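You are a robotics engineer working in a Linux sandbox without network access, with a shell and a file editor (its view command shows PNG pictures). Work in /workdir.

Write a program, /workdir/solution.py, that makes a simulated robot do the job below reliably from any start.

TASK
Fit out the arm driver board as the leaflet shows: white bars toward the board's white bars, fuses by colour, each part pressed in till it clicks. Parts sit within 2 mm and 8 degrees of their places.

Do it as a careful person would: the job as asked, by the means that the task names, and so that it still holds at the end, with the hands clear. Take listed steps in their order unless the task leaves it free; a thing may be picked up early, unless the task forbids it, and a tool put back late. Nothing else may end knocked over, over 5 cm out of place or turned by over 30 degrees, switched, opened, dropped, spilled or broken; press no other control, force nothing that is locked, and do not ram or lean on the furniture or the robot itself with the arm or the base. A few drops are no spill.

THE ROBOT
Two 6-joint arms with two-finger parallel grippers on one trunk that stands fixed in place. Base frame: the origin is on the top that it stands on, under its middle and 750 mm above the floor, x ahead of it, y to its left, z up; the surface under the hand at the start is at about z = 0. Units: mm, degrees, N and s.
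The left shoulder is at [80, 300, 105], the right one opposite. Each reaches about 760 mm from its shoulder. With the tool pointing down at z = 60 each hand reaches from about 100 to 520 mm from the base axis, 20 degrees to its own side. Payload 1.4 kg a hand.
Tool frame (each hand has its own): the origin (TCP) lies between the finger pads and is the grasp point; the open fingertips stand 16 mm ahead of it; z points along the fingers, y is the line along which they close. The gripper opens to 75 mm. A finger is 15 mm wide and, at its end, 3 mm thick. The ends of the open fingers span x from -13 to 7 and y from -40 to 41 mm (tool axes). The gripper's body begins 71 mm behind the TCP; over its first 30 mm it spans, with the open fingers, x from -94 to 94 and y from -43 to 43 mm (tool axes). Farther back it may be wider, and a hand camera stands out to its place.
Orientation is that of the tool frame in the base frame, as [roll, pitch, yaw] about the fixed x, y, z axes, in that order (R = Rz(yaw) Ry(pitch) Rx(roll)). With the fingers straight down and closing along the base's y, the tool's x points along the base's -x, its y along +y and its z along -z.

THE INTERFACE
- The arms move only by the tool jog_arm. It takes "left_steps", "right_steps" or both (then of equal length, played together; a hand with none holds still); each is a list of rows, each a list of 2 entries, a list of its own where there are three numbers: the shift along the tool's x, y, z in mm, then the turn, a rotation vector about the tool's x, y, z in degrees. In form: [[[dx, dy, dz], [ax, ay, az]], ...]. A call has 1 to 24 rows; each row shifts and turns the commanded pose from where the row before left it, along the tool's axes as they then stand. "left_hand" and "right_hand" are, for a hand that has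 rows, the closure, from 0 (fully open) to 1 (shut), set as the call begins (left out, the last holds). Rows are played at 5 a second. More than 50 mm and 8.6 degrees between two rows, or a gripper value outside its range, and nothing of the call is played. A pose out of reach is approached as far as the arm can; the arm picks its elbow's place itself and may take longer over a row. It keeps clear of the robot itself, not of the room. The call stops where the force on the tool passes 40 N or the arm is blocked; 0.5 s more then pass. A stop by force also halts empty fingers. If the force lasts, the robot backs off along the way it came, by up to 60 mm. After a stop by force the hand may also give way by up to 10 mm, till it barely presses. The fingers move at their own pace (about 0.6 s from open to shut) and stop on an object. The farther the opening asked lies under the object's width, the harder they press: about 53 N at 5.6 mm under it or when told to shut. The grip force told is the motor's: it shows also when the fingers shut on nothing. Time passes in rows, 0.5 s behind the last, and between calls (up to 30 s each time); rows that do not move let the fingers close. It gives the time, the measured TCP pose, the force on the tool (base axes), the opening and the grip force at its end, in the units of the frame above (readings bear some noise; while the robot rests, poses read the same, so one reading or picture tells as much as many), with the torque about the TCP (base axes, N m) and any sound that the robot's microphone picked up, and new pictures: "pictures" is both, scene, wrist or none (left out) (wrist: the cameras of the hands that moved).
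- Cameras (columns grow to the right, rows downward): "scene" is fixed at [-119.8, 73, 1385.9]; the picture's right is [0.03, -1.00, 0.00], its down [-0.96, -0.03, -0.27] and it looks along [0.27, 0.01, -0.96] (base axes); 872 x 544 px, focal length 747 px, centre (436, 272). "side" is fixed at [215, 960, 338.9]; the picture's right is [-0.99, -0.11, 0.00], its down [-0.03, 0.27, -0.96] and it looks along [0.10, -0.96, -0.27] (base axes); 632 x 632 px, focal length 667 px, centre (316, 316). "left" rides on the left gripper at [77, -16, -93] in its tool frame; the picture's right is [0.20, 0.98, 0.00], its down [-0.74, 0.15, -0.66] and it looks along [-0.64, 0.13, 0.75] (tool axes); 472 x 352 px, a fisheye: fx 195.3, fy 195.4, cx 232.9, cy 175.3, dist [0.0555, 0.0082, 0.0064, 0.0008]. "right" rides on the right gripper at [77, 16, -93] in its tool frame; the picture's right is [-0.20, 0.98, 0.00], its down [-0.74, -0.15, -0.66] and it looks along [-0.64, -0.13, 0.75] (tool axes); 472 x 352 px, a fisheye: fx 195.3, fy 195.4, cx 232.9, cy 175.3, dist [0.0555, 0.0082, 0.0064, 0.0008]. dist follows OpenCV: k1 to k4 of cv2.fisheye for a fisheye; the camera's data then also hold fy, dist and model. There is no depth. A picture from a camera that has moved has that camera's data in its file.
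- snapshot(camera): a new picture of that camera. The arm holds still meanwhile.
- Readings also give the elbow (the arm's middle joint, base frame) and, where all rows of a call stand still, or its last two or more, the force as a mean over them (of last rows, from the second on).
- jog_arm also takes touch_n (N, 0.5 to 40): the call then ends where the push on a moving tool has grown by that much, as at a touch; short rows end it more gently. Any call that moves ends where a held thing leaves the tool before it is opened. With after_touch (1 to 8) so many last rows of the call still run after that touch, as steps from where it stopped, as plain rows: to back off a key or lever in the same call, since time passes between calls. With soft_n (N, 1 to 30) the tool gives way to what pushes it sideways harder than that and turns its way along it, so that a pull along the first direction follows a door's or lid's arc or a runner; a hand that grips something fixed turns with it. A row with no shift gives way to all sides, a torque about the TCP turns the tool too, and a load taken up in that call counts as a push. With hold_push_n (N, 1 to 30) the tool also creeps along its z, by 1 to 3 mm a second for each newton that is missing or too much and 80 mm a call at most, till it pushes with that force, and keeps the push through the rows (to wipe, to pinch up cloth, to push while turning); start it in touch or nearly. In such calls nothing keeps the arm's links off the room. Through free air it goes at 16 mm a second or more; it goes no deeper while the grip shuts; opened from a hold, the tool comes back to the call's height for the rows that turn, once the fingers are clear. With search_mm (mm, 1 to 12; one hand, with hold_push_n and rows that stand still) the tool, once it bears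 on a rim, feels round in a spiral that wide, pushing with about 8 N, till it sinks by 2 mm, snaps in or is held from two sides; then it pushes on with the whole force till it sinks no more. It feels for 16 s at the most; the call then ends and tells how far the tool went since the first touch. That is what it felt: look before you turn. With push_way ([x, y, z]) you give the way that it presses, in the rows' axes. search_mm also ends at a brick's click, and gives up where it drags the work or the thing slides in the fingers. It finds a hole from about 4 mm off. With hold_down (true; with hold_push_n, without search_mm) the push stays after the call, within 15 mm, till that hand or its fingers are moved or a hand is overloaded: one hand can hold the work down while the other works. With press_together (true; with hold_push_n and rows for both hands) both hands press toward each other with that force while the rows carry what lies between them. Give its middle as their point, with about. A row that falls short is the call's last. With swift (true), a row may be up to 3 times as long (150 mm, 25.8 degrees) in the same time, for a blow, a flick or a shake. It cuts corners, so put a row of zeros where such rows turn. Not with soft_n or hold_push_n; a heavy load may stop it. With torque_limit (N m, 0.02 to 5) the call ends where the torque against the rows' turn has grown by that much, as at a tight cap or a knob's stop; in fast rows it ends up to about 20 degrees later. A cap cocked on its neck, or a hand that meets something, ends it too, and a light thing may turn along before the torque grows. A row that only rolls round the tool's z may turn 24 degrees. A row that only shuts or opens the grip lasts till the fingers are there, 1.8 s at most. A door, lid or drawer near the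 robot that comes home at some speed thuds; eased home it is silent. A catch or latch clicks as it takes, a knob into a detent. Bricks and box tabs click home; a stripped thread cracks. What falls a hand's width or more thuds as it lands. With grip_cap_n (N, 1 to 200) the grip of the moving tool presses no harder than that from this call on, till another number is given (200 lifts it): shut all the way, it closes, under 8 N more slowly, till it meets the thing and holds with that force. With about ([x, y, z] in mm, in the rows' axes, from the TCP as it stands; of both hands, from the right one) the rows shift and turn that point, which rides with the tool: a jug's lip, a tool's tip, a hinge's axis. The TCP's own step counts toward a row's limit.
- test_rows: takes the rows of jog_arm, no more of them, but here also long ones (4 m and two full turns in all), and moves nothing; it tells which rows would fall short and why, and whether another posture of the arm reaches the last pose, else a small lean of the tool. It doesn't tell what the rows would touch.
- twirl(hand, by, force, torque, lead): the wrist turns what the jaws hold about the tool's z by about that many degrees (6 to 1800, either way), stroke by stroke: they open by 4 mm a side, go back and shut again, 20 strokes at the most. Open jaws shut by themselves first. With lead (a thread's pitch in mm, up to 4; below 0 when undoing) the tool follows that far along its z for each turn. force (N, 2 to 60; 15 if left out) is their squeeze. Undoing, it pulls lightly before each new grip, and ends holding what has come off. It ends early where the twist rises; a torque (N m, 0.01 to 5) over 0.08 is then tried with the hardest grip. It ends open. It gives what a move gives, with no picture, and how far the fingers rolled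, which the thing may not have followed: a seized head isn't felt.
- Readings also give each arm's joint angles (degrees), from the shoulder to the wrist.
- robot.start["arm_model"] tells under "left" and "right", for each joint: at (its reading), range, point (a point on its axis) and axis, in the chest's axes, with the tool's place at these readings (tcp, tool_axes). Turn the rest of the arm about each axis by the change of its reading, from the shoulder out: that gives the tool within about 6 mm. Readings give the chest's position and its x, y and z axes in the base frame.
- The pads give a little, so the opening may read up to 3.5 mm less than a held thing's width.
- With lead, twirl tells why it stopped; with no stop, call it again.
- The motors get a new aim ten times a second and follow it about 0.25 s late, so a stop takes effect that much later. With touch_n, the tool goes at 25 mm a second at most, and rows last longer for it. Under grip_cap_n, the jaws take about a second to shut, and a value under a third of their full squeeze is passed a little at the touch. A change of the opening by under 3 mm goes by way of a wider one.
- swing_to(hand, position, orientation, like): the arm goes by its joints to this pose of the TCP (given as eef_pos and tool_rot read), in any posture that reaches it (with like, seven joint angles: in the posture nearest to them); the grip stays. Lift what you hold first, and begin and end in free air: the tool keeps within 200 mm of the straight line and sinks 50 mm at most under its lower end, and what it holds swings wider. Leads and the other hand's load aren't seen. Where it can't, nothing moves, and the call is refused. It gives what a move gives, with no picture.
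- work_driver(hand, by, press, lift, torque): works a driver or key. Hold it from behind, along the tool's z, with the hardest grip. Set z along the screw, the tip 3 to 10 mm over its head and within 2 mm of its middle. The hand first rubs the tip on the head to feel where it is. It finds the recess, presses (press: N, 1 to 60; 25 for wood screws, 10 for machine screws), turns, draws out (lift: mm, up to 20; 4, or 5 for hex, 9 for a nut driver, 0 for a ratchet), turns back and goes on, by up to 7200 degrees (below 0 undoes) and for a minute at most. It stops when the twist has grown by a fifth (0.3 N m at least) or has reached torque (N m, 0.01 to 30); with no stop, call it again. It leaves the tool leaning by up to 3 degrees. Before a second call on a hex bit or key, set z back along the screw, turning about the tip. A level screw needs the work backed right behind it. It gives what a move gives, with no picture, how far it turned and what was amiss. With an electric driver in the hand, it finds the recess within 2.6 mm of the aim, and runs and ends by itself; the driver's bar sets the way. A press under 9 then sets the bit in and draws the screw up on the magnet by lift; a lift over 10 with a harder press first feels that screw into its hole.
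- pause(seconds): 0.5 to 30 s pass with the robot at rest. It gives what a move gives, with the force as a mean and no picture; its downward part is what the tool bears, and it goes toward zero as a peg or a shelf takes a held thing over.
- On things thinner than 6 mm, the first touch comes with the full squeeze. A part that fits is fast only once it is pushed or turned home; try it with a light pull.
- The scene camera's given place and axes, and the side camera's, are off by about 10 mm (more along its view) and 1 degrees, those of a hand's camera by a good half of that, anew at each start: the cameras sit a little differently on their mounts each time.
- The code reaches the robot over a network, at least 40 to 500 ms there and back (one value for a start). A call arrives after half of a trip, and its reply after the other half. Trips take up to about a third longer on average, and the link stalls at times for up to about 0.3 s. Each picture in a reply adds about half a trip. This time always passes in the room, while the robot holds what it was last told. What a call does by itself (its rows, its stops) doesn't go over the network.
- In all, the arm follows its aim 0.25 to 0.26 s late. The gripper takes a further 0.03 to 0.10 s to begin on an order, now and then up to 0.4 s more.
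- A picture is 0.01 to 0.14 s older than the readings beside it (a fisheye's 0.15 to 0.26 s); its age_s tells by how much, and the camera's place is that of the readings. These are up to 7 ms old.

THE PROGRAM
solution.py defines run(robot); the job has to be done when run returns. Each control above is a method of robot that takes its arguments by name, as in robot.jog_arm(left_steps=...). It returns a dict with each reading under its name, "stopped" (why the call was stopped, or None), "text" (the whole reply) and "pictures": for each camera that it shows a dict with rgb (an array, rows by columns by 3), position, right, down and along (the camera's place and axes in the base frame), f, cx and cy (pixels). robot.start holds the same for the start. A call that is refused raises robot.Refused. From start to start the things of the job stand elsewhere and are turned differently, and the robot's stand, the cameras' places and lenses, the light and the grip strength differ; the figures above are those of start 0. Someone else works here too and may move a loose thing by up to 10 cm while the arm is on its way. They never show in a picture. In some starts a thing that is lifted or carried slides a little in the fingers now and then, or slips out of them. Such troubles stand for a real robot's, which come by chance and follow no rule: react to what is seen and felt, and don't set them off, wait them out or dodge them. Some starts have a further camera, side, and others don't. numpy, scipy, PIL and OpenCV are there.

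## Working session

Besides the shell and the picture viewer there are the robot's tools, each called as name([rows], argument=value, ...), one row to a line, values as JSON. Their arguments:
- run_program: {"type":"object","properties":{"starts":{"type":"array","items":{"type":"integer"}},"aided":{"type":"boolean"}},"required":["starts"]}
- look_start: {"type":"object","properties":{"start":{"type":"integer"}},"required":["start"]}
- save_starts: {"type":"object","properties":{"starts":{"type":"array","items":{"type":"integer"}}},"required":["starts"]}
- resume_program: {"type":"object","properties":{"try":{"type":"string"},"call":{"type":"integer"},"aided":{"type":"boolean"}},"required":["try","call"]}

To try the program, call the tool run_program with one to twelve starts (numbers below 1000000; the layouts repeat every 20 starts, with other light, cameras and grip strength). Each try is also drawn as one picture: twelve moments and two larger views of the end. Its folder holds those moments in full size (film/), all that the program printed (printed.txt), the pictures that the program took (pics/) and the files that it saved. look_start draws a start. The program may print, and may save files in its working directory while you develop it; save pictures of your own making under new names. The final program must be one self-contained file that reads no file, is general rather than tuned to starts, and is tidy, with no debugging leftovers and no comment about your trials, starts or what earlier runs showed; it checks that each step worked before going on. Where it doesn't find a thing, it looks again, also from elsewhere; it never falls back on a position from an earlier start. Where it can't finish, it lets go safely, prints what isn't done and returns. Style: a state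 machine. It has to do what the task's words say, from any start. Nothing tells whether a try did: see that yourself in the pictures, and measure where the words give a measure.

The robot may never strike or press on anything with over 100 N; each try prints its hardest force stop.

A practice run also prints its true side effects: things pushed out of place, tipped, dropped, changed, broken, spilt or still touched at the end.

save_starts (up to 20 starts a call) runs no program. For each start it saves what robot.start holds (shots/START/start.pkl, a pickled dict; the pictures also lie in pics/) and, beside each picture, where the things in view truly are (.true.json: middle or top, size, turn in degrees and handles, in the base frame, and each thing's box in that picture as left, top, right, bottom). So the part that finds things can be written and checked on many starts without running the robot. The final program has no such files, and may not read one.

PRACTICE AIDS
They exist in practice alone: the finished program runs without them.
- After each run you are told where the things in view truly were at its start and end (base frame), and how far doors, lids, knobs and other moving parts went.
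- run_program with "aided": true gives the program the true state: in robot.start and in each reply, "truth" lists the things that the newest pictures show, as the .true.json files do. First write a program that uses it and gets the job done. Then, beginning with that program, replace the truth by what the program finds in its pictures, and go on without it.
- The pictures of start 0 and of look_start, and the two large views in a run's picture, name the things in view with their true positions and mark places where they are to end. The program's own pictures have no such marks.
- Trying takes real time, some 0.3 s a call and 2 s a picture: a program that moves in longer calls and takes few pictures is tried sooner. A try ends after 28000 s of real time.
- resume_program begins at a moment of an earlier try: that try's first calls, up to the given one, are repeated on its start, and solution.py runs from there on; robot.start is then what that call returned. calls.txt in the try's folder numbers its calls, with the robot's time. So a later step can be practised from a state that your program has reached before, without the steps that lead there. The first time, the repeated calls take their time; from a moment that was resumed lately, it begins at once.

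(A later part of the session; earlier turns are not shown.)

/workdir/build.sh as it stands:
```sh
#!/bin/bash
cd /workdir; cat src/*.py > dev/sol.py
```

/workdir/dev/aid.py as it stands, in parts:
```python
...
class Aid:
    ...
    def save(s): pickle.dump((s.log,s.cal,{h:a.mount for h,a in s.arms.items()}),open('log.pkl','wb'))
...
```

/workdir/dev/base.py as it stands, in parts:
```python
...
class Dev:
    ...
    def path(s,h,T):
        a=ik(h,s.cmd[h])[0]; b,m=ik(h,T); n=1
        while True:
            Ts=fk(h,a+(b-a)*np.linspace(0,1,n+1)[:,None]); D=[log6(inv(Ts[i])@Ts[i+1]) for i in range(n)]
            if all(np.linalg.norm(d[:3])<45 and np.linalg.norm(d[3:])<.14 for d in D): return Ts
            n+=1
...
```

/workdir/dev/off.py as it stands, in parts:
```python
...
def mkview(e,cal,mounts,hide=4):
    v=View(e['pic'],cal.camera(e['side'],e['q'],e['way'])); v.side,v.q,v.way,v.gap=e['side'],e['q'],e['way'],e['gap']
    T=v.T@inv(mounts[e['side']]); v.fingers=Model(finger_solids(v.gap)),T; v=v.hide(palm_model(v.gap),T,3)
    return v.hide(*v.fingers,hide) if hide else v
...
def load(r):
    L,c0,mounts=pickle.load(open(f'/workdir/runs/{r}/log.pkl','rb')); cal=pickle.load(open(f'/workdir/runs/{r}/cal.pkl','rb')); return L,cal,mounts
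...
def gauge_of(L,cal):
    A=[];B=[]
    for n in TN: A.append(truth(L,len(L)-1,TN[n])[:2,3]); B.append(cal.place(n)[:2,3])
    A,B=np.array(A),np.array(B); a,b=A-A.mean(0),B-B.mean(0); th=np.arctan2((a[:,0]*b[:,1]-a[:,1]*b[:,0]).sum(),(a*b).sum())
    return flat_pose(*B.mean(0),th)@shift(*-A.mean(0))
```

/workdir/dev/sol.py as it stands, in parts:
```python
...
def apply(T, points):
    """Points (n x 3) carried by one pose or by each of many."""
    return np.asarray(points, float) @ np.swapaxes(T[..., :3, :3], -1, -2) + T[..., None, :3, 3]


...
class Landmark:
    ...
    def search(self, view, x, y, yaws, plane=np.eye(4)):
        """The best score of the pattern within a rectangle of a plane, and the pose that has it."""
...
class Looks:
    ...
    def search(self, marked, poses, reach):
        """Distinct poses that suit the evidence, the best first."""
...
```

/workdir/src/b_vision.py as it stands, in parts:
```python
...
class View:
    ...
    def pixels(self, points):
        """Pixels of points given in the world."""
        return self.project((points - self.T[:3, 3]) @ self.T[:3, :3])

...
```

```bash
cd /workdir; cat dev/off.py dev/ref.py dev/aid2.py tmp/g.py tmp/sh.py
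```

```text
from sol import *
import pickle,time
from viz import save
np.set_printoptions(precision=2,suppress=True,linewidth=170)
D6=lambda T:log6(T)/spread(1,1)
def showm(m,sc=3,gamma=.8):
    I=m.patch.image; a=np.hstack([np.clip(I,0,1)**gamma,np.clip(I-m.rest,0,1)**gamma,np.clip(.5+2*m.detail*m.patch.valid[...,None],0,1)])*255
    return cv2.resize(a,None,fx=sc,fy=sc,interpolation=cv2.INTER_NEAREST)
def mkview(e,cal,mounts,hide=4):
    v=View(e['pic'],cal.camera(e['side'],e['q'],e['way'])); v.side,v.q,v.way,v.gap=e['side'],e['q'],e['way'],e['gap']
    T=v.T@inv(mounts[e['side']]); v.fingers=Model(finger_solids(v.gap)),T; v=v.hide(palm_model(v.gap),T,3)
    return v.hide(*v.fingers,hide) if hide else v
def truth(L,i,name):
    """newest truth of a uniquely named thing up to view i"""
    for e in L[i::-1]+L[i:]:
        for t in e['truth']:
            if name in t['name']: return flat_pose(t['centre'][0],t['centre'][1],t['yaw']*DEG)
TN={'board':'arm driver board','modules tray':'modules tray','fuse tray':'relays tray'}
def recal(r,verbose=False,lms=None):
    L,c0,mounts=pickle.load(open(f'/workdir/runs/{r}/log.pkl','rb')); cal=Calibration(c0.mounts); inn=[]; n=0
    for i,e in enumerate(L):
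        s=f"{i} {e['side'][0]} {e['tag'][:8]}"
        for lm in lms or (BOARD,)+TRAYS:
            v=mkview(e,cal,mounts); T=cal.place(lm.name); m=lm.find(v,T)
            if m:
                cal.add(v,lm.name,m); cal.sights[-1].__class__=Sight; k=len(cal.sights); p=len(cal.places); cal.solve(); n+=1
                if T is not None:
                    c=v.T@shift(0,0,130); d=(m.T@inv(T)@c)[:3,3]-c[:3,3]; a=gap_between(T,m.T)[1]/DEG; s+=f" | {lm.name[:4]} {d} {a:.1f} ag{m.agreement:.2f}"+(' DROP' if len(cal.sights)<k else '')+(' SPLIT' if len(cal.places)>p else '')
                    if 'near' in e['tag'] or 'close' in e['tag']: inn.append([*d,a,lm is BOARD])
            elif T is not None and lm.sharp_share(v,T)>=.55: s+=f' | {lm.name[:4]} MISS'
        if verbose or 'DROP' in s or 'SPLIT' in s or 'MISS' in s: print(s)
    inn=np.array(inn); rest=cal.linearise()[0]
    print(r,'sights',len(cal.sights),'of',n,'places',len(cal.places),'rms',{k:round(float(np.sqrt(np.mean([(x**2).mean() for x,s in zip(rest,cal.sights) if s.name==k] or [0]))),2) for k in TN},'innov med',np.median(abs(inn[:,:4]),0),'90%',np.percentile(abs(inn[:,:4]),90,axis=0))
    pickle.dump(cal,open(f'/workdir/runs/{r}/cal.pkl','wb')); return L,cal,mounts
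RUNS=['009_start2','010_start5','010_start17','010_start19','010_start13','010_start10']

def load(r):
    L,c0,mounts=pickle.load(open(f'/workdir/runs/{r}/log.pkl','rb')); cal=pickle.load(open(f'/workdir/runs/{r}/cal.pkl','rb')); return L,cal,mounts
TRAY_EDGE=Model(TRAY_RIM+[TRAY_CARD])
def scenery_of(cal):
    S=[(BOARD.model,cal.place('board'))]
    for t in TRAYS: S+=[(t.model,cal.place(t.name)),(TRAY_EDGE,cal.place(t.name))]
    return S
def gauge_of(L,cal):
    A=[];B=[]
    for n in TN: A.append(truth(L,len(L)-1,TN[n])[:2,3]); B.append(cal.place(n)[:2,3])
    A,B=np.array(A),np.array(B); a,b=A-A.mean(0),B-B.mean(0); th=np.arctan2((a[:,0]*b[:,1]-a[:,1]*b[:,0]).sum(),(a*b).sum())
    return flat_pose(*B.mean(0),th)@shift(*-A.mean(0))
from off import *
from viz import save
class Pin(View):
    BLUR=.7
    def __init__(s,pic,T):
        s.image=pic['rgb'].astype(np.float32)/255; s.T=T; s.scenery=[]; s.focal=np.array([pic['f']]*2); s.centre=np.array([pic['cx'],pic['cy']])
        s.angles=np.linspace(0,1.3,600); s.radii=np.tan(s.angles); h,w=s.image.shape[:2]; s.size=np.array([w,h]); s.valid=np.ones((h,w),np.float32)
def given(p): return pose(Rotation.from_matrix(np.array([p['right'],p['down'],p['along']]).T).as_matrix(),p['position'])
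def rend(m,model):
    """render another version of the model with the colours of match m"""
    P=m.patch; n=len(P.colours); near,label=P.near.copy(),P.label.copy(); P.cast(model,m.T,near,label,n)
    tab=np.zeros((n+len(m.model.regions),3),np.float32); tab[:n]=P.colours; tab[n:]=m.model.colours(m.T); tab[m.used[1:]]=m.colours
    tab=np.vstack([tab[:n],[tab[n+m.model.regions.index(r)] if r in m.model.regions else [.3]*3 for r in model.regions]]).astype(np.float32); tab[0]=0
    I=np.concatenate([tab[label],(label==0)[...,None]],-1).astype(np.float32); I=smooth(cv2.resize(I,(P.width,P.height),interpolation=cv2.INTER_AREA),P.blur)
    return I[...,:3]+I[...,3:]*m.ground
def refine(build,p,items,free=None,iters=3,d=.4,prior=.5,stiff=1.,verbose=True):
    p=dict(p); p.pop('_sd',0); free=free or list(p); n=len(free)
    for it in range(iters):
        H=np.eye(n)*prior; g=np.zeros(n); cs=[]; M=Model(build(p)); Mp=[(Model(build({**p,k:p[k]+d/2})),Model(build({**p,k:p[k]-d/2}))) for k in free]
        for e in items:
            sig=e.get('sig',spread(30,15)); m=fit([e['view']],M,e['T'],sig,((1,5),),e.get('scenery',()),stiff); e['T']=m.T
            m=Match(m.matches[0].patch,M,m.T,stiff); e['m']=m; cs.append(m.cost/m.area)
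            J=np.hstack([np.array([m.high_pass(((rend(m,A)-rend(m,B))/d).astype(np.float32)).ravel() for A,B in Mp]).T,m.slopes()])
            Jw=J*np.repeat(m.weight,3)[:,None]/m.noise**2; A=(Jw.T@J).astype(float); b=(Jw.T@m.detail.ravel()).astype(float); A[n:,n:]+=np.diag(sig**-2.)
            K=A[:n,n:]@np.linalg.inv(A[n:,n:]); w=e.get('w',1); H+=w*(A[:n,:n]-K@A[n:,:n]); g+=w*(b[:n]-K@b[n:])
        s=np.clip(np.linalg.solve(H,g)*1.5,-.8,.8)
        for k,x in zip(free,s): p[k]=round(float(p[k]+x),2)
        if verbose: print('it',it,'cost %.3f'%np.mean(cs),'max step %.2f'%abs(s).max(),free[int(abs(s).argmax())],flush=True)
    p['_sd']=dict(zip(free,np.sqrt(np.diag(np.linalg.inv(H))).round(2).tolist()))
    return p
def pr(p): print({k:v for k,v in p.items() if k!='_sd'}, 'weak:',{k:v for k,v in p.get('_sd',{}).items() if v>.15})
G=lambda p:type('P',(),p)
def slab(m,x0,x1,y0,y1,z): return box(m,(x0,x1),(y0,y1),(z,z+.1))
def rows(g,along,n):
    S=[]
    for s in(-1,1):
        def b(m,u,lu,lv,z0,z1): return block(m,u,s*g.row,lu,lv,z0,z1) if along==0 else block(m,s*g.row,u,lv,lu,z0,z1)
        S.append(b('black:header',g.ru,g.hl,g.hw,g.pz,g.hz))
        S+=[b('brass',g.ru+(i-(n-1)/2)*g.pitch,g.pw,g.pw,0,g.pz) for i in range(n)]
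    return S
DRV=dict(row=10.5,ru=0,hl=29,hw=3.4,pz=7.5,hz=12,pitch=2.54,pw=1.2,bx=26,by=33,bz=13.6,sx=16.4,sl=16,sy=3,sb=16.5,sz=28,fw=1.8,wx=24,w0=-16,w1=-11,tx=-6,ty=-8,tr=2,tz=15.5)
def drv(p):
    g=G(p); S=rows(g,1,11)+[block('purple',0,0,g.bx,g.by,g.hz,g.bz),block('alu',0,g.sy,g.sx,g.sl,g.bz,g.sb),slab('white',-g.wx/2,g.wx/2,g.w0,g.w1,g.bz),disc('steel',g.tx,g.ty,g.tr,g.bz,g.tz)]
    for i in range(5): S.append(block('alu:fin',(i-2)*(g.sx-g.fw)/4,g.sy,g.fw,g.sl,g.sb,g.sz))
    S.append(block('grey',0,g.sy,g.sx-2*g.fw,g.sl-.6,g.sb,g.sb+.4))
    return S
CPU=dict(row=9,ru=0,hl=49,hw=3.4,pz=7.5,hz=12,pitch=2.54,pw=1.2,b0=-27,b1=27,by=24,bz=13.6,c0=-3,c1=21,cy=16,cz=16,u0=-28,u1=-20,uy=9,uz=16.4,wy=22,w0=-16,w1=-11)
def cpu(p):
    g=G(p); return rows(g,0,19)+[box('black',(g.b0,g.b1),(-g.by/2,g.by/2),(g.hz,g.bz)),box('steel',(g.c0,g.c1),(-g.cy/2,g.cy/2),(g.bz,g.cz)),box('steel:usb',(g.u0,g.u1),(-g.uy/2,g.uy/2),(g.bz,g.uz)),slab('white',g.w0,g.w1,-g.wy/2,g.wy/2,g.bz)]
DSP=dict(row=11,ru=0,hl=21,hw=3.4,pz=7.5,hz=12,pitch=2.54,pw=1.2,bx=34,by=33,bz=13.6,gx=32,g0=-9,g1=15,gz=15.6,wx=30,w0=-15.5,w1=-10.5)
def dsp(p):
    g=G(p); return rows(g,0,8)+[block('navy',0,0,g.bx,g.by,g.hz,g.bz),box('glass',(-g.gx/2,g.gx/2),(g.g0,g.g1),(g.bz,g.gz)),slab('white',-g.wx/2,g.wx/2,g.w0,g.w1,g.bz)]
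def tray_base(g):
    S=[block('tray',0,0,g.lx-2*g.rw,g.ly-2*g.rw,0,4),box('white:card',(-g.cw/2,g.cw/2),(g.c0,g.c0+2),(g.cb,g.cz))]
    for s in(-1,1): S+=[block('tray:rim',s*(g.lx-g.rw)/2,0,g.rw,g.ly-12,0,g.rz),block('tray:rim',0,s*(g.ly-g.rw)/2,g.lx-12,g.rw,0,g.rz)]
    return S
def holder(x,y,lx,ly,z,slots,turn=False):
    S=[('pink',0,0,lx,ly,4,z)]+[('shade:pink',a,b,c,d,z,z+.1) for a,b,c,d in slots]
    return [block(m,x-b,y+a,d,c,z0,z1) if turn else block(m,x+a,y+b,c,d,z0,z1) for m,a,b,c,d,z0,z1 in S]
TM=dict(lx=280,ly=297,rw=3,rz=10,cw=90,c0=146,cb=4,cz=41,x0=-18.5,x1=66.5,y0=-88.5,y1=-9.5,y2=72.5,z=12,dx=28.5,dy=33.5,ox=-25,oy=74,cx=65,cy=73.5,osx=26.5,osy=29.5,csx=53.5,csy=25.5,sw=2.9,ri=6)
def tm(p):
    g=G(p); S=tray_base(g)
    for x,y,t in((g.x0,g.y0,0),(g.x0,g.y1,0),(g.x1,g.y1,0),(g.x1,g.y0,1)): S+=holder(x,y,g.dx,g.dy,g.z,[(s*10.55,0,g.sw,28.7) for s in(-1,1)],t)
    return S+holder(g.ox,g.oy,g.osx,g.osy,g.z,[(0,s*11.1,21.1,g.sw) for s in(-1,1)])+holder(g.cx,g.cy,g.csx,g.csy,g.z,[(0,s*9.05,48.2,g.sw) for s in(-1,1)])
TF=dict(lx=280,ly=297.06,rw=2.67,rz=9.52,cw=91.6,c0=146.7,cb=4,cz=40.5,x0=-72,x1=8.5,y0=-82,y1=-6,y2=73,z=14,rz2=14.5,fx=-12,fp=64,rx=25.6,ry=18.8,px=25.9,py=13.8,ux=24.1,uy=11.1,ix=20,iy=8.5,x2=-72,x3=8.5)
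def tf(p):
    g=G(p); S=tray_base(g)
    for x,t in((g.x0,0),(g.x1,1)): S+=holder(x,g.y2,g.rx,g.ry,g.rz2,[(-6.7,0,2.6,7.5),(5.4,0,8.4,2.6)],t)
    for x in (g.x2,g.x3):
        for s in(-1,1): S+=[block('pink',x+s*(g.px+g.ix)/4,g.y1,(g.px-g.ix)/2,g.py,4,g.z),block('pink',x,g.y1+s*(g.py+g.iy)/4,g.ix,(g.py-g.iy)/2,4,g.z)]
        S.append(block('shade',x,g.y1,g.ix,g.iy,4,4.1))
    for i in(-1,0,1): S+=holder(g.fx+i*g.fp,g.y0,g.ux,g.uy,g.z,[(s*4.6,0,6.8,2.2) for s in(-1,1)])
    return S
FUS=dict(bx=18.2,by=4.2,bz=6.5,cz=17,cx=19.1,cy=5.1,top=18.8,o=4.6,lw=5.2,lt=.9)
def fus(p,c='red'):
    g=G(p); return [block(c,0,0,g.bx,g.by,g.bz,g.cz),block(c+':cap',0,0,g.cx,g.cy,g.cz,g.top)]+[block('steel',s*g.o,0,g.lw,g.lt,0,g.bz) for s in(-1,1)]
PLG=dict(bx=22,by=14,oy=0,bz=8,top=23,tx=18,ty=6.5,wx=21,w0=-6.6,w1=-1.6,sy=3,sr=1.8,sp=5.08,hz=14,hh=5,hw=3.2)
def plg(p):
    g=G(p); S=[block('green',0,g.oy,g.bx,g.by,g.bz,g.top),block('green:tongue',0,0,g.tx,g.ty,0,g.bz),slab('white',-g.wx/2,g.wx/2,g.w0,g.w1,g.top)]
    for i in range(4): x=(i-1.5)*g.sp; S+=[disc('steel',x,g.sy,g.sr,g.top,g.top+.2),block('black',x,g.oy-g.by/2,g.hw,.2,g.hz-g.hh/2,g.hz+g.hh/2)]
    return S
REL=dict(bx=23,by=15.6,bz=8.5,top=34,w0=-11,w1=-6,wy=14.5,a=-6.7,al=6.3,b=5.4,bl=7,t=1.2)
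def rel(p):
    g=G(p); return [block('orange',0,0,g.bx,g.by,g.bz,g.top),slab('white',g.w0,g.w1,-g.wy/2,g.wy/2,g.top),block('brass',g.a,0,g.t,g.al,0,g.bz),block('brass',g.b,0,g.bl,g.t,0,g.bz)]
def sheet(items,name='a',px=130,cols=4):
    ims=[showm(e['m'],px/max(e['m'].patch.width,e['m'].patch.height)) for e in items]; save(name,ims,cols)
from aid import *
from ref import tm,tf,TM,TF
import ref
TMP=pickle.load(open('/workdir/tmp/TM.pkl','rb')); TF=pickle.load(open('/workdir/tmp/TF.pkl','rb'))
def leaflet_strips(T):
    return [apply(T,box('',(-210,210),(-96+8*i,-96+8*i+8),(0,min(265,(i+1)*11.+4)))[1]) for i in range(24)]
class Aid2(Aid):
    def __init__(s,robot):
        s.robot=Rob(robot); s.things=list(robot.start['truth']); s.log=[]
        s.cal=Calibration({h:given_mount(robot.start,h) for h in SIDES}); s.mv=Mover(s.robot,s.cal); s.arms=dict(zip(SIDES,s.mv.arms))
        s.k=s.cal.new_place(s.true_board()); s.rng=np.random.default_rng(0); s.all={}; s.note()
        fixed=[box('',(-60,60),(-60,60),(0,300))[1],box('',(10,500),(-900,900),(0,85))[1]]+leaflet_strips(flat_pose(550,0,-90*DEG)@np.diag([4,1,1,1]))
        s.mv.terrain=Terrain([],fixed)
        for a in s.mv.arms: a.resync()
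    def note(s):
        for t in s.robot.last:
            s.all[(t['name'],tuple(np.round(t['centre'][:2])))]=t
    def keep(s,a,tag,cam=None): Aid.keep(s,a,tag,cam); s.note()
    def parts(s): return [t for t in s.all.values() if 'size' in t and max(t['size'])<60 and ('plug' not in t['name'] or 'terminal' in t['name'])]
    def place(s,name):
        t=[t for t in s.all.values() if name in t['name']]
        return s.gauge()@flat_pose(t[0]['centre'][0],t[0]['centre'][1],t[0]['yaw']*DEG) if t else None
    def terrain(s,skip=None):
        B=s.B(); O=[box('',(-60,60),(-60,60),(0,300))[1]]+[apply(B,c) for m,c in board_solids()]; F=[]; ys=[]
        for name,S in(('modules tray',tm(TMP)),('relays tray',tf(TF))):
            T=s.place(name); F.append(apply(T,S[0][1])); O+=[apply(T,c) for m,c in S[1:]]; ys.append(T[1,3])
        L=s.place('leaflet'); O+=leaflet_strips(L if L is not None else flat_pose(560,B[1,3],-90*DEG))
        O+=[box('',(0,800),(ys[0]+160,950),(0,90))[1],box('',(0,800),(-950,ys[1]-170),(0,40))[1],box('',(720,800),(-950,950),(0,300))[1]]
        for t in s.parts():
            if t is not skip: r=max(t['size'][:2])/2+2; O.append(apply(s.gauge()@flat_pose(*t['centre'][:2],t['yaw']*DEG),box('',(-r,r),(-r,r),(0,2*t['centre'][2]+1))[1]))
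        s.mv.terrain=Terrain(F,O)
    def park(s,h):
        a=s.arms[h]; g=1 if h=='left' else -1; s.mv.travel(a,a.joints(tool_pose([250,500*g,170],50*g*DEG,-20*DEG))[0])
    def survey(s,h,n=7):
        a=s.arms[h]; g=1 if h=='left' else -1; mv=s.mv
        P=np.array([(x,g*y,10.) for x in range(90,600,35) for y in range(-40,640,35) if np.hypot(x-60,y-300)>70]); got=np.zeros(len(P)); views=[]
        for i in range(n):
            q,C=mv.vantages(a,P,(200,380),6000); S=mv.sharpness(a,C,P)**2; gain=(np.exp(-2*got)-np.exp(-2*(got+S))).sum(1)
            v=mv.look_from_best(a,q,gain/gain.max(),10); got+=mv.sharpness(a,v.T,P)**2; s.keep(a,'survey'); views.append(v)
        print(h,'coverage',np.percentile(got,[0,5,25,50])); return views
    def calibrate(s,h,n=6,views=()):
        a=s.arms[h]; mv=s.mv; views=list(views); qs=[v.q for v in views] or [a.q]
        for i in range(n):
            P=apply(s.B(),[(x,y,15) for x in(-80,0,80) for y in(-60,0,60)]); q,C=mv.vantages(a,P[4:5],(150,330)); S=mv.sharpness(a,C,P)
            nov=np.linalg.norm(q[:,None]-np.array(qs),axis=2).min(1); v=mv.look_from_best(a,q,S.clip(0,.9).mean(1)+.4*nov.clip(0,1.2)); qs.append(a.q); views.append(a.view()); s.keep(a,'board')
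            v=v.hide(*v.fingers,12); B=s.B(); m=fit(v,BOARD,B,spread(30,15),((6,10),(3,8),(2,4),(1,4)),stiffness=3)
            if m.cost/m.area<1.4: s.cal.add(v,s.k,m); s.cal.solve()
            if i>=n-2: print(h,'cost %.2f'%(m.cost/m.area),D6(inv(B)@m.T))
        a.find_fingers(views); a.note_lens(); print('mount',D6(inv(s.cal.mounts[h])@a.mount))
    def near(s,a,p,n,tag,dist=(60,200),want=1.6,**k):
        dirs=[]; mv=s.mv
        for i in range(n):
            q,C=mv.vantages(a,p[None],dist,6000); u=C[:,:3,3]-p; d=np.linalg.norm(u,axis=1); u/=d[:,None]
            S=mv.sharpness(a,C,p[None])[:,0]; sc=np.where(S>0,np.minimum(195/d,want)/want,-9)+.3*u[:,2]*(i==0)+(np.min([np.linalg.norm(u-w,axis=1) for w in dirs],0).clip(0,.7) if dirs else 0)
            v=mv.look_from_best(a,q,sc,10); w=v.T[:3,3]-p; dirs.append(w/np.linalg.norm(w)); s.keep(a,tag); s.log[-1].update(k)
import sys; sys.path.insert(0,'/workdir/dev')
from ref import *
K={'driver':(drv,DRV),'processor':(cpu,CPU),'display':(dsp,DSP),'relay':(rel,REL),'terminal':(plg,PLG),'red fuse':(fus,FUS),'blue fuse':(lambda p:fus(p,'blue'),FUS),'yellow fuse':(lambda p:fus(p,'yellow'),FUS)}
L,cal,mounts=load('009_start2'); Gg=gauge_of(L,cal); S=scenery_of(cal); R=turns(sphere(60),20); out={}; ims=[]
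for k,(b,p) in K.items():
    so=b(p); t0=time.time(); lk=Looks(so,sorted({m.split(':')[0] for m,c in so})); M=Model(so); t1=time.time(); groups={}
    for e in L:
        if 'thing' in e and k in e['tag']: groups.setdefault(tuple(e['thing']['centre']),[]).append(e)
    for c,es in groups.items():
        t=es[0]['thing']; V=[mkview(e,cal,mounts) for e in es]; spot=apply(Gg,[[c[0],c[1],4*(t['foot_top_z'][0]>2)]])[0]; t2=time.time()
        mk=[lk.marks(v,spot+(0,0,12),12,S) for v in V[:2]]; C=lk.search(mk,lk.lying(R,spot),8); t3=time.time()
        F=[fit(V[:2],M,T,spread(4,12),((1,8),),S[1:],2,.6) for T in C[:4]]; sc=[lk.scores(mk,f.T[None],np.zeros((1,3)))[0,0] for f in F]
        print(k,c,t['yaw'],t['tilt'],'%.1f %.1f %.1f'%(t1-t0,t3-t2,time.time()-t3),len(C))
        for f,s in zip(F,sc): T=inv(Gg)@f.T; print('     ',apply(T,[lk.centre])[0]-c,'yaw %.0f tilt %.0f'%(yaw_of(T)/DEG,np.arccos(T[2,2])/DEG),'ag %.2f sc %.0f'%(f.agreement,s))
        f=max(zip(F,sc),key=lambda x:x[0].agreement+x[1]/max(sc))[0]; f=fit(V,M,f.T,spread(4,12),((1,8),),S[1:],2,.6); out.setdefault(k,[]).extend(dict(view=v,T=m.T,scenery=S[1:],sig=spread(.7,1)) for v,m in zip(V,f.matches))
        ims+=[showm(m,100/max(m.patch.width,m.patch.height)) for m in f.matches[:2]]
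save('a',ims,4); pickle.dump(out,open('tmp/items.pkl','wb'))
import sys,pickle; sys.path.insert(0,'/workdir/dev')
import sol,numpy as np,cv2,re
# usage: sh.py run regex scale cols [crop l,t,r,b]
L=pickle.load(open(sys.argv[1]+'/log.pkl','rb'))[0]; sc=float(sys.argv[3]); cols=int(sys.argv[4]); ims=[]
for i,e in enumerate(L):
    if re.search(sys.argv[2],f"{i} {e['tag']}"):
        im=e['pic']['rgb']
        if len(sys.argv)>5:
            l,t,r,b=map(int,sys.argv[5].split(',')); im=im[t:b,l:r]
        im=cv2.resize((255*(im/255.)**.8).astype(np.uint8),None,fx=sc,fy=sc,interpolation=cv2.INTER_CUBIC); cv2.putText(im,f"{i} {e['tag']}",(2,12),0,.45,(255,255,0)); ims.append(im)
from viz import save
save('a',ims,cols); print(len(ims))
```

```bash
cd /workdir; export OMP_NUM_THREADS=1 OPENBLAS_NUM_THREADS=1; ./build.sh; cat dev/viz.py; time python tmp/g.py
```

```text
from base import *
import cv2
def project(p,P):
    P=np.asarray(P,float)
    if 'dist' not in p: return P[...,:2]/P[...,2:]*p['f']+[p['cx'],p['cy']]
    r=np.hypot(P[...,0],P[...,1])+1e-9; t=np.arctan2(r,P[...,2]); k=p['dist']; t2=t*t
    s=t*(1+t2*(k[0]+t2*(k[1]+t2*(k[2]+t2*k[3]))))/r
    return P[...,:2]*s[...,None]*[p['f'],p['fy']]+[p['cx'],p['cy']]
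def rectify(p,Tcp,ur,vr,sc,gamma=1,grid=10):
    """Tcp: plane frame in the camera; u right, v down"""
    u=np.arange(ur[0],ur[1],1/sc); v=np.arange(vr[0],vr[1],1/sc); U,V=np.meshgrid(u,v)
    px=project(p,app(Tcp,np.stack([U,V,0*U],-1))).astype(np.float32)
    im=cv2.remap(p['rgb'],px[...,0],px[...,1],cv2.INTER_CUBIC); im=(255*(im/255.)**gamma).astype(np.uint8)
    if grid:
        o=im.copy()
        for a in range(int(np.ceil(ur[0]/grid))*grid,ur[1],grid):
            x=int((a-ur[0])*sc); cv2.line(o,(x,0),(x,9999),(255,255,0),1); cv2.putText(im,str(a),(x+1,10),0,.35,(255,255,0))
        for a in range(int(np.ceil(vr[0]/grid))*grid,vr[1],grid):
            y=int((a-vr[0])*sc); cv2.line(o,(0,y),(9999,y),(255,255,0),1); cv2.putText(im,str(a),(0,y-1),0,.35,(255,255,0))
        im=cv2.addWeighted(im,.7,o,.3,0)
    return im
def save(name,ims,cols=None):
    if not isinstance(ims,list): ims=[ims]
    cols=cols or len(ims); h=max(i.shape[0] for i in ims); w=max(i.shape[1] for i in ims)
    M=np.zeros((h*((len(ims)+cols-1)//cols),w*cols,3),np.uint8)
    for j,i in enumerate(ims): M[j//cols*h:j//cols*h+i.shape[0],j%cols*w:j%cols*w+i.shape[1]]=np.clip(i,0,255)
    cv2.imwrite('/workdir/tmp/'+name+'.png',M[...,::-1])
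driver (337.0, 58.0, 12.0) -91.0 106 0.3 0.2 0.4 6
      [ 0.95  2.65 -1.97] yaw 89 tilt 108 ag 0.29 sc 66
      [ 2.14 -2.24  1.15] yaw -176 tilt 82 ag 0.05 sc 42
      [-0.78 -0.02  0.81] yaw -91 tilt 106 ag 0.18 sc 65
      [-0.64 -1.15  0.41] yaw -145 tilt 83 ag 0.04 sc 95
driver (260.0, 193.0, 19.0) 169.0 6 0.3 0.2 0.1 1
      [-0.89 -2.   -5.46] yaw 168 tilt 9 ag 0.30 sc 148
driver (311.0, 299.0, 18.0) -180.0 0 0.3 0.2 0.3 3
      [-0.62  0.07  0.59] yaw -179 tilt 1 ag 0.28 sc 134
      [-2.07 -6.11 -2.01] yaw -0 tilt 2 ag 0.08 sc 149
      [ 0.97 -2.97 -0.61] yaw 92 tilt 11 ag 0.14 sc 158
driver (180.0, -68.0, 14.0) -137.0 0 0.3 0.2 0.1 1
      [-0.81 -0.39 -0.98] yaw -136 tilt 3 ag 0.30 sc 155
processor (476.0, 144.0, 12.0) -119.0 0 0.3 0.2 0.1 1
      [-0.14  0.8  -1.  ] yaw -119 tilt 5 ag 0.37 sc 74
display (422.0, 348.0, 13.0) -17.0 4 0.2 0.2 0.4 4
      [-2.37  1.28  0.04] yaw -16 tilt 7 ag 0.70 sc 141
      [ 2.    6.95 -1.13] yaw -17 tilt 167 ag 0.27 sc 153
      [-3.45 -0.53  1.  ] yaw 154 tilt 153 ag 0.08 sc 141
      [-2.52  6.81 -0.42] yaw 62 tilt 143 ag 0.20 sc 90
relay (191.0, -355.0, 17.0) 115.0 0 0.0 0.2 0.2 3
      [ 3.16  1.51 -0.06] yaw 115 tilt 1 ag 0.75 sc 318
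      [3.83 0.14 7.14] yaw 116 tilt 170 ag 0.17 sc 201
      [ 4.49  3.89 -1.15] yaw -71 tilt 178 ag 0.25 sc 229
relay (480.0, -14.0, 17.0) 120.0 0 0.0 0.2 0.2 18
      [-0.48 10.59 -9.09] yaw -152 tilt 88 ag 0.26 sc 236
      [ 0.62  1.81 -2.25] yaw 120 tilt 0 ag 0.74 sc 343
      [2.41 5.03 0.52] yaw 119 tilt 167 ag 0.20 sc 253
      [-0.68  4.52 -4.04] yaw -56 tilt 157 ag 0.19 sc 253
terminal (326.0, -397.0, 16.0) -90.0 0 0.1 0.2 0.2 9
      [ 3.97  0.21 -2.81] yaw -89 tilt 1 ag 0.69 sc 151
      [ 7.58 -1.76 -3.23] yaw -77 tilt 135 ag 0.27 sc 136
      [ 4.08  2.2  -0.89] yaw -91 tilt 105 ag 0.34 sc 147
      [6.99 0.17 0.02] yaw -89 tilt 178 ag 0.30 sc 124
terminal (444.0, -206.0, 16.0) -13.0 0 0.1 0.2 0.2 13
      [2.49 3.44 2.27] yaw 167 tilt 176 ag 0.27 sc 74
      [ 1.62  3.52 -1.16] yaw -18 tilt 154 ag 0.29 sc 77
      [ 1.94  3.49 -0.45] yaw 158 tilt 149 ag 0.17 sc 67
      [ 3.82  6.29 -2.72] yaw -8 tilt 168 ag 0.17 sc 53
red fuse (235.0, -342.0, 6.0) 83.0 87 0.0 0.2 0.1 5
      [ 2.33  2.07 -0.08] yaw -97 tilt 86 ag 0.58 sc 5
      [ 8.83 -0.15  1.37] yaw -97 tilt 93 ag 0.52 sc 12
      [ 9.36  1.23 -0.38] yaw 83 tilt 94 ag 0.51 sc 9
      [8.26 0.45 3.26] yaw 80 tilt 120 ag 0.40 sc 7
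blue fuse (217.0, -427.0, 11.0) 90.0 116 0.0 0.2 0.1 16
      [11.07  0.78 -5.12] yaw 90 tilt 59 ag 0.57 sc 83
      [10.79 -2.15 -5.77] yaw -139 tilt 71 ag 0.33 sc 63
      [10.35  0.15 -3.61] yaw -91 tilt 67 ag 0.37 sc 103
      [13.49 -2.07 -8.75] yaw 57 tilt 66 ag 0.22 sc 54
yellow fuse (185.0, -250.0, 2.0) 38.0 87 0.0 0.2 0.2 15
      [ 6.3  -6.86 -0.69] yaw 37 tilt 76 ag 0.46 sc 78
      [ 5.72 -6.92  2.67] yaw -143 tilt 103 ag 0.44 sc 104
      [ 6.59 -6.55 -1.22] yaw -141 tilt 77 ag 0.47 sc 101
      [ 2.26 -3.12  3.33] yaw -142 tilt 94 ag 0.45 sc 104
real	0m10.615s
user	0m9.971s
sys	0m0.568s
```

```bash
cd /workdir; export OMP_NUM_THREADS=1 OPENBLAS_NUM_THREADS=1; cat > tmp/crops.py <<'EOF'
import sys; sys.path.insert(0,'/workdir/dev')
from ref import *
import re
# usage: crops.py runs regex cols px
ims=[]; px=int(sys.argv[4])
for r in sys.argv[1].split(','):
    L,cal,mounts=load(r); Gg=gauge_of(L,cal)
    for i,e in enumerate(L):
        if 'thing' in e and re.search(sys.argv[2],e['tag']):
            v=mkview(e,cal,mounts); c=apply(Gg,[e['thing']['centre']])[0]; rad=max(e['thing']['size'])*.62+8
            at=v.pixels(c); s=rad*195/np.linalg.norm(v.T[:3,3]-c)*1.1
            M=np.array([[px/2/s,0,px/2-at[0]*px/2/s],[0,px/2/s,px/2-at[1]*px/2/s]])
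            im=cv2.warpAffine((np.clip(v.image,0,1)**.8*255).astype(np.uint8),M,(px,px),flags=cv2.INTER_CUBIC)
            cv2.putText(im,f"{r[9:]}:{i} {2*s:.0f}",(2,12),0,.4,(255,255,0)); ims.append(im)
save('a',ims,int(sys.argv[3])); print(len(ims))
EOF
python tmp/crops.py 009_start2 'processor|display' 5 290
```

```text
14
```

View /workdir/tmp/a.png

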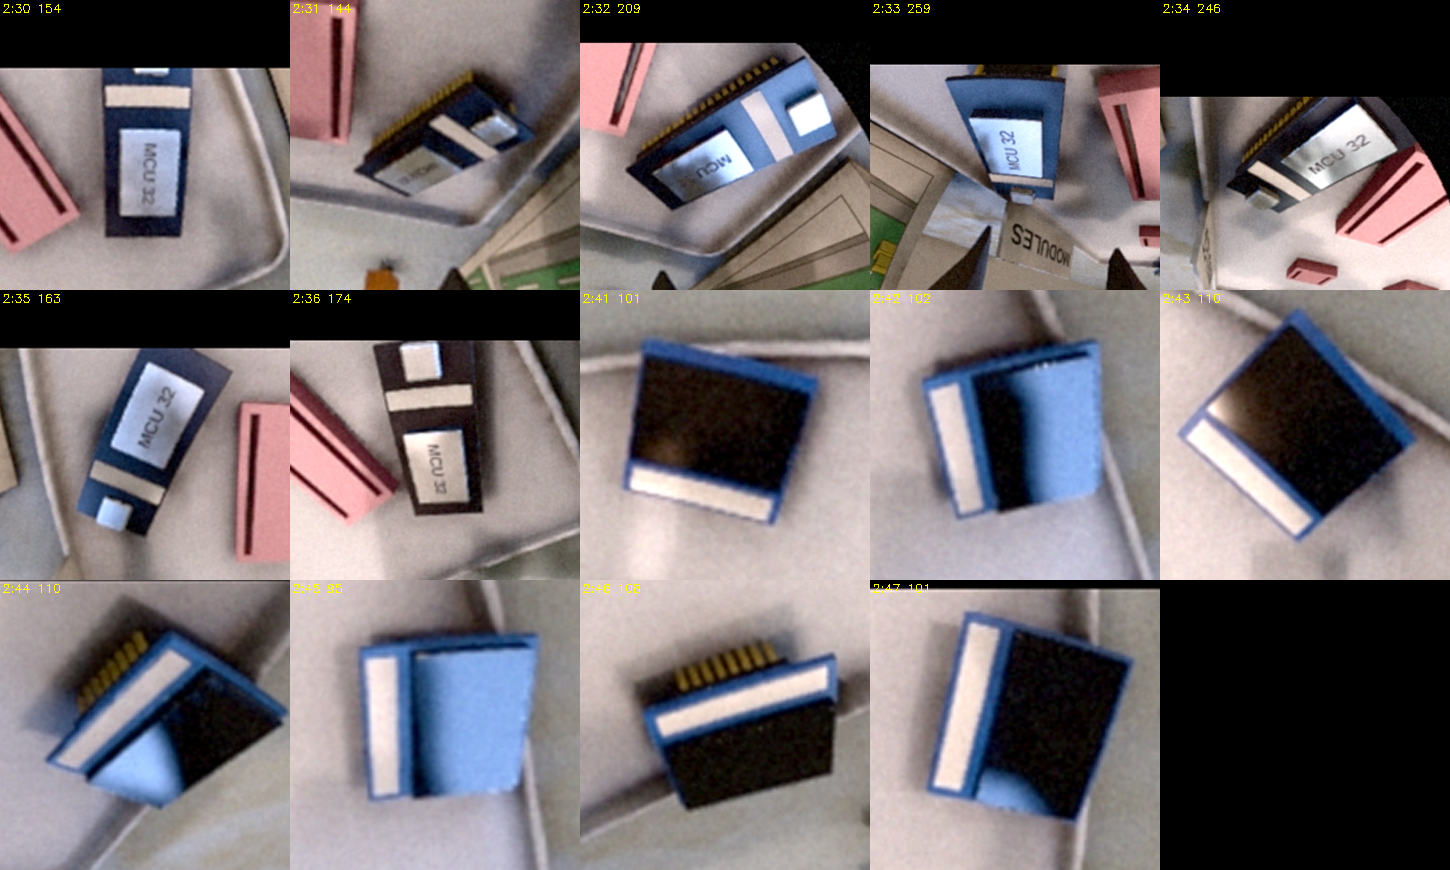

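```bash
cd /workdir; export OMP_NUM_THREADS=1 OPENBLAS_NUM_THREADS=1; python tmp/crops.py 009_start2 'relay|terminal|fuse' 7 210
```

```text
39
```

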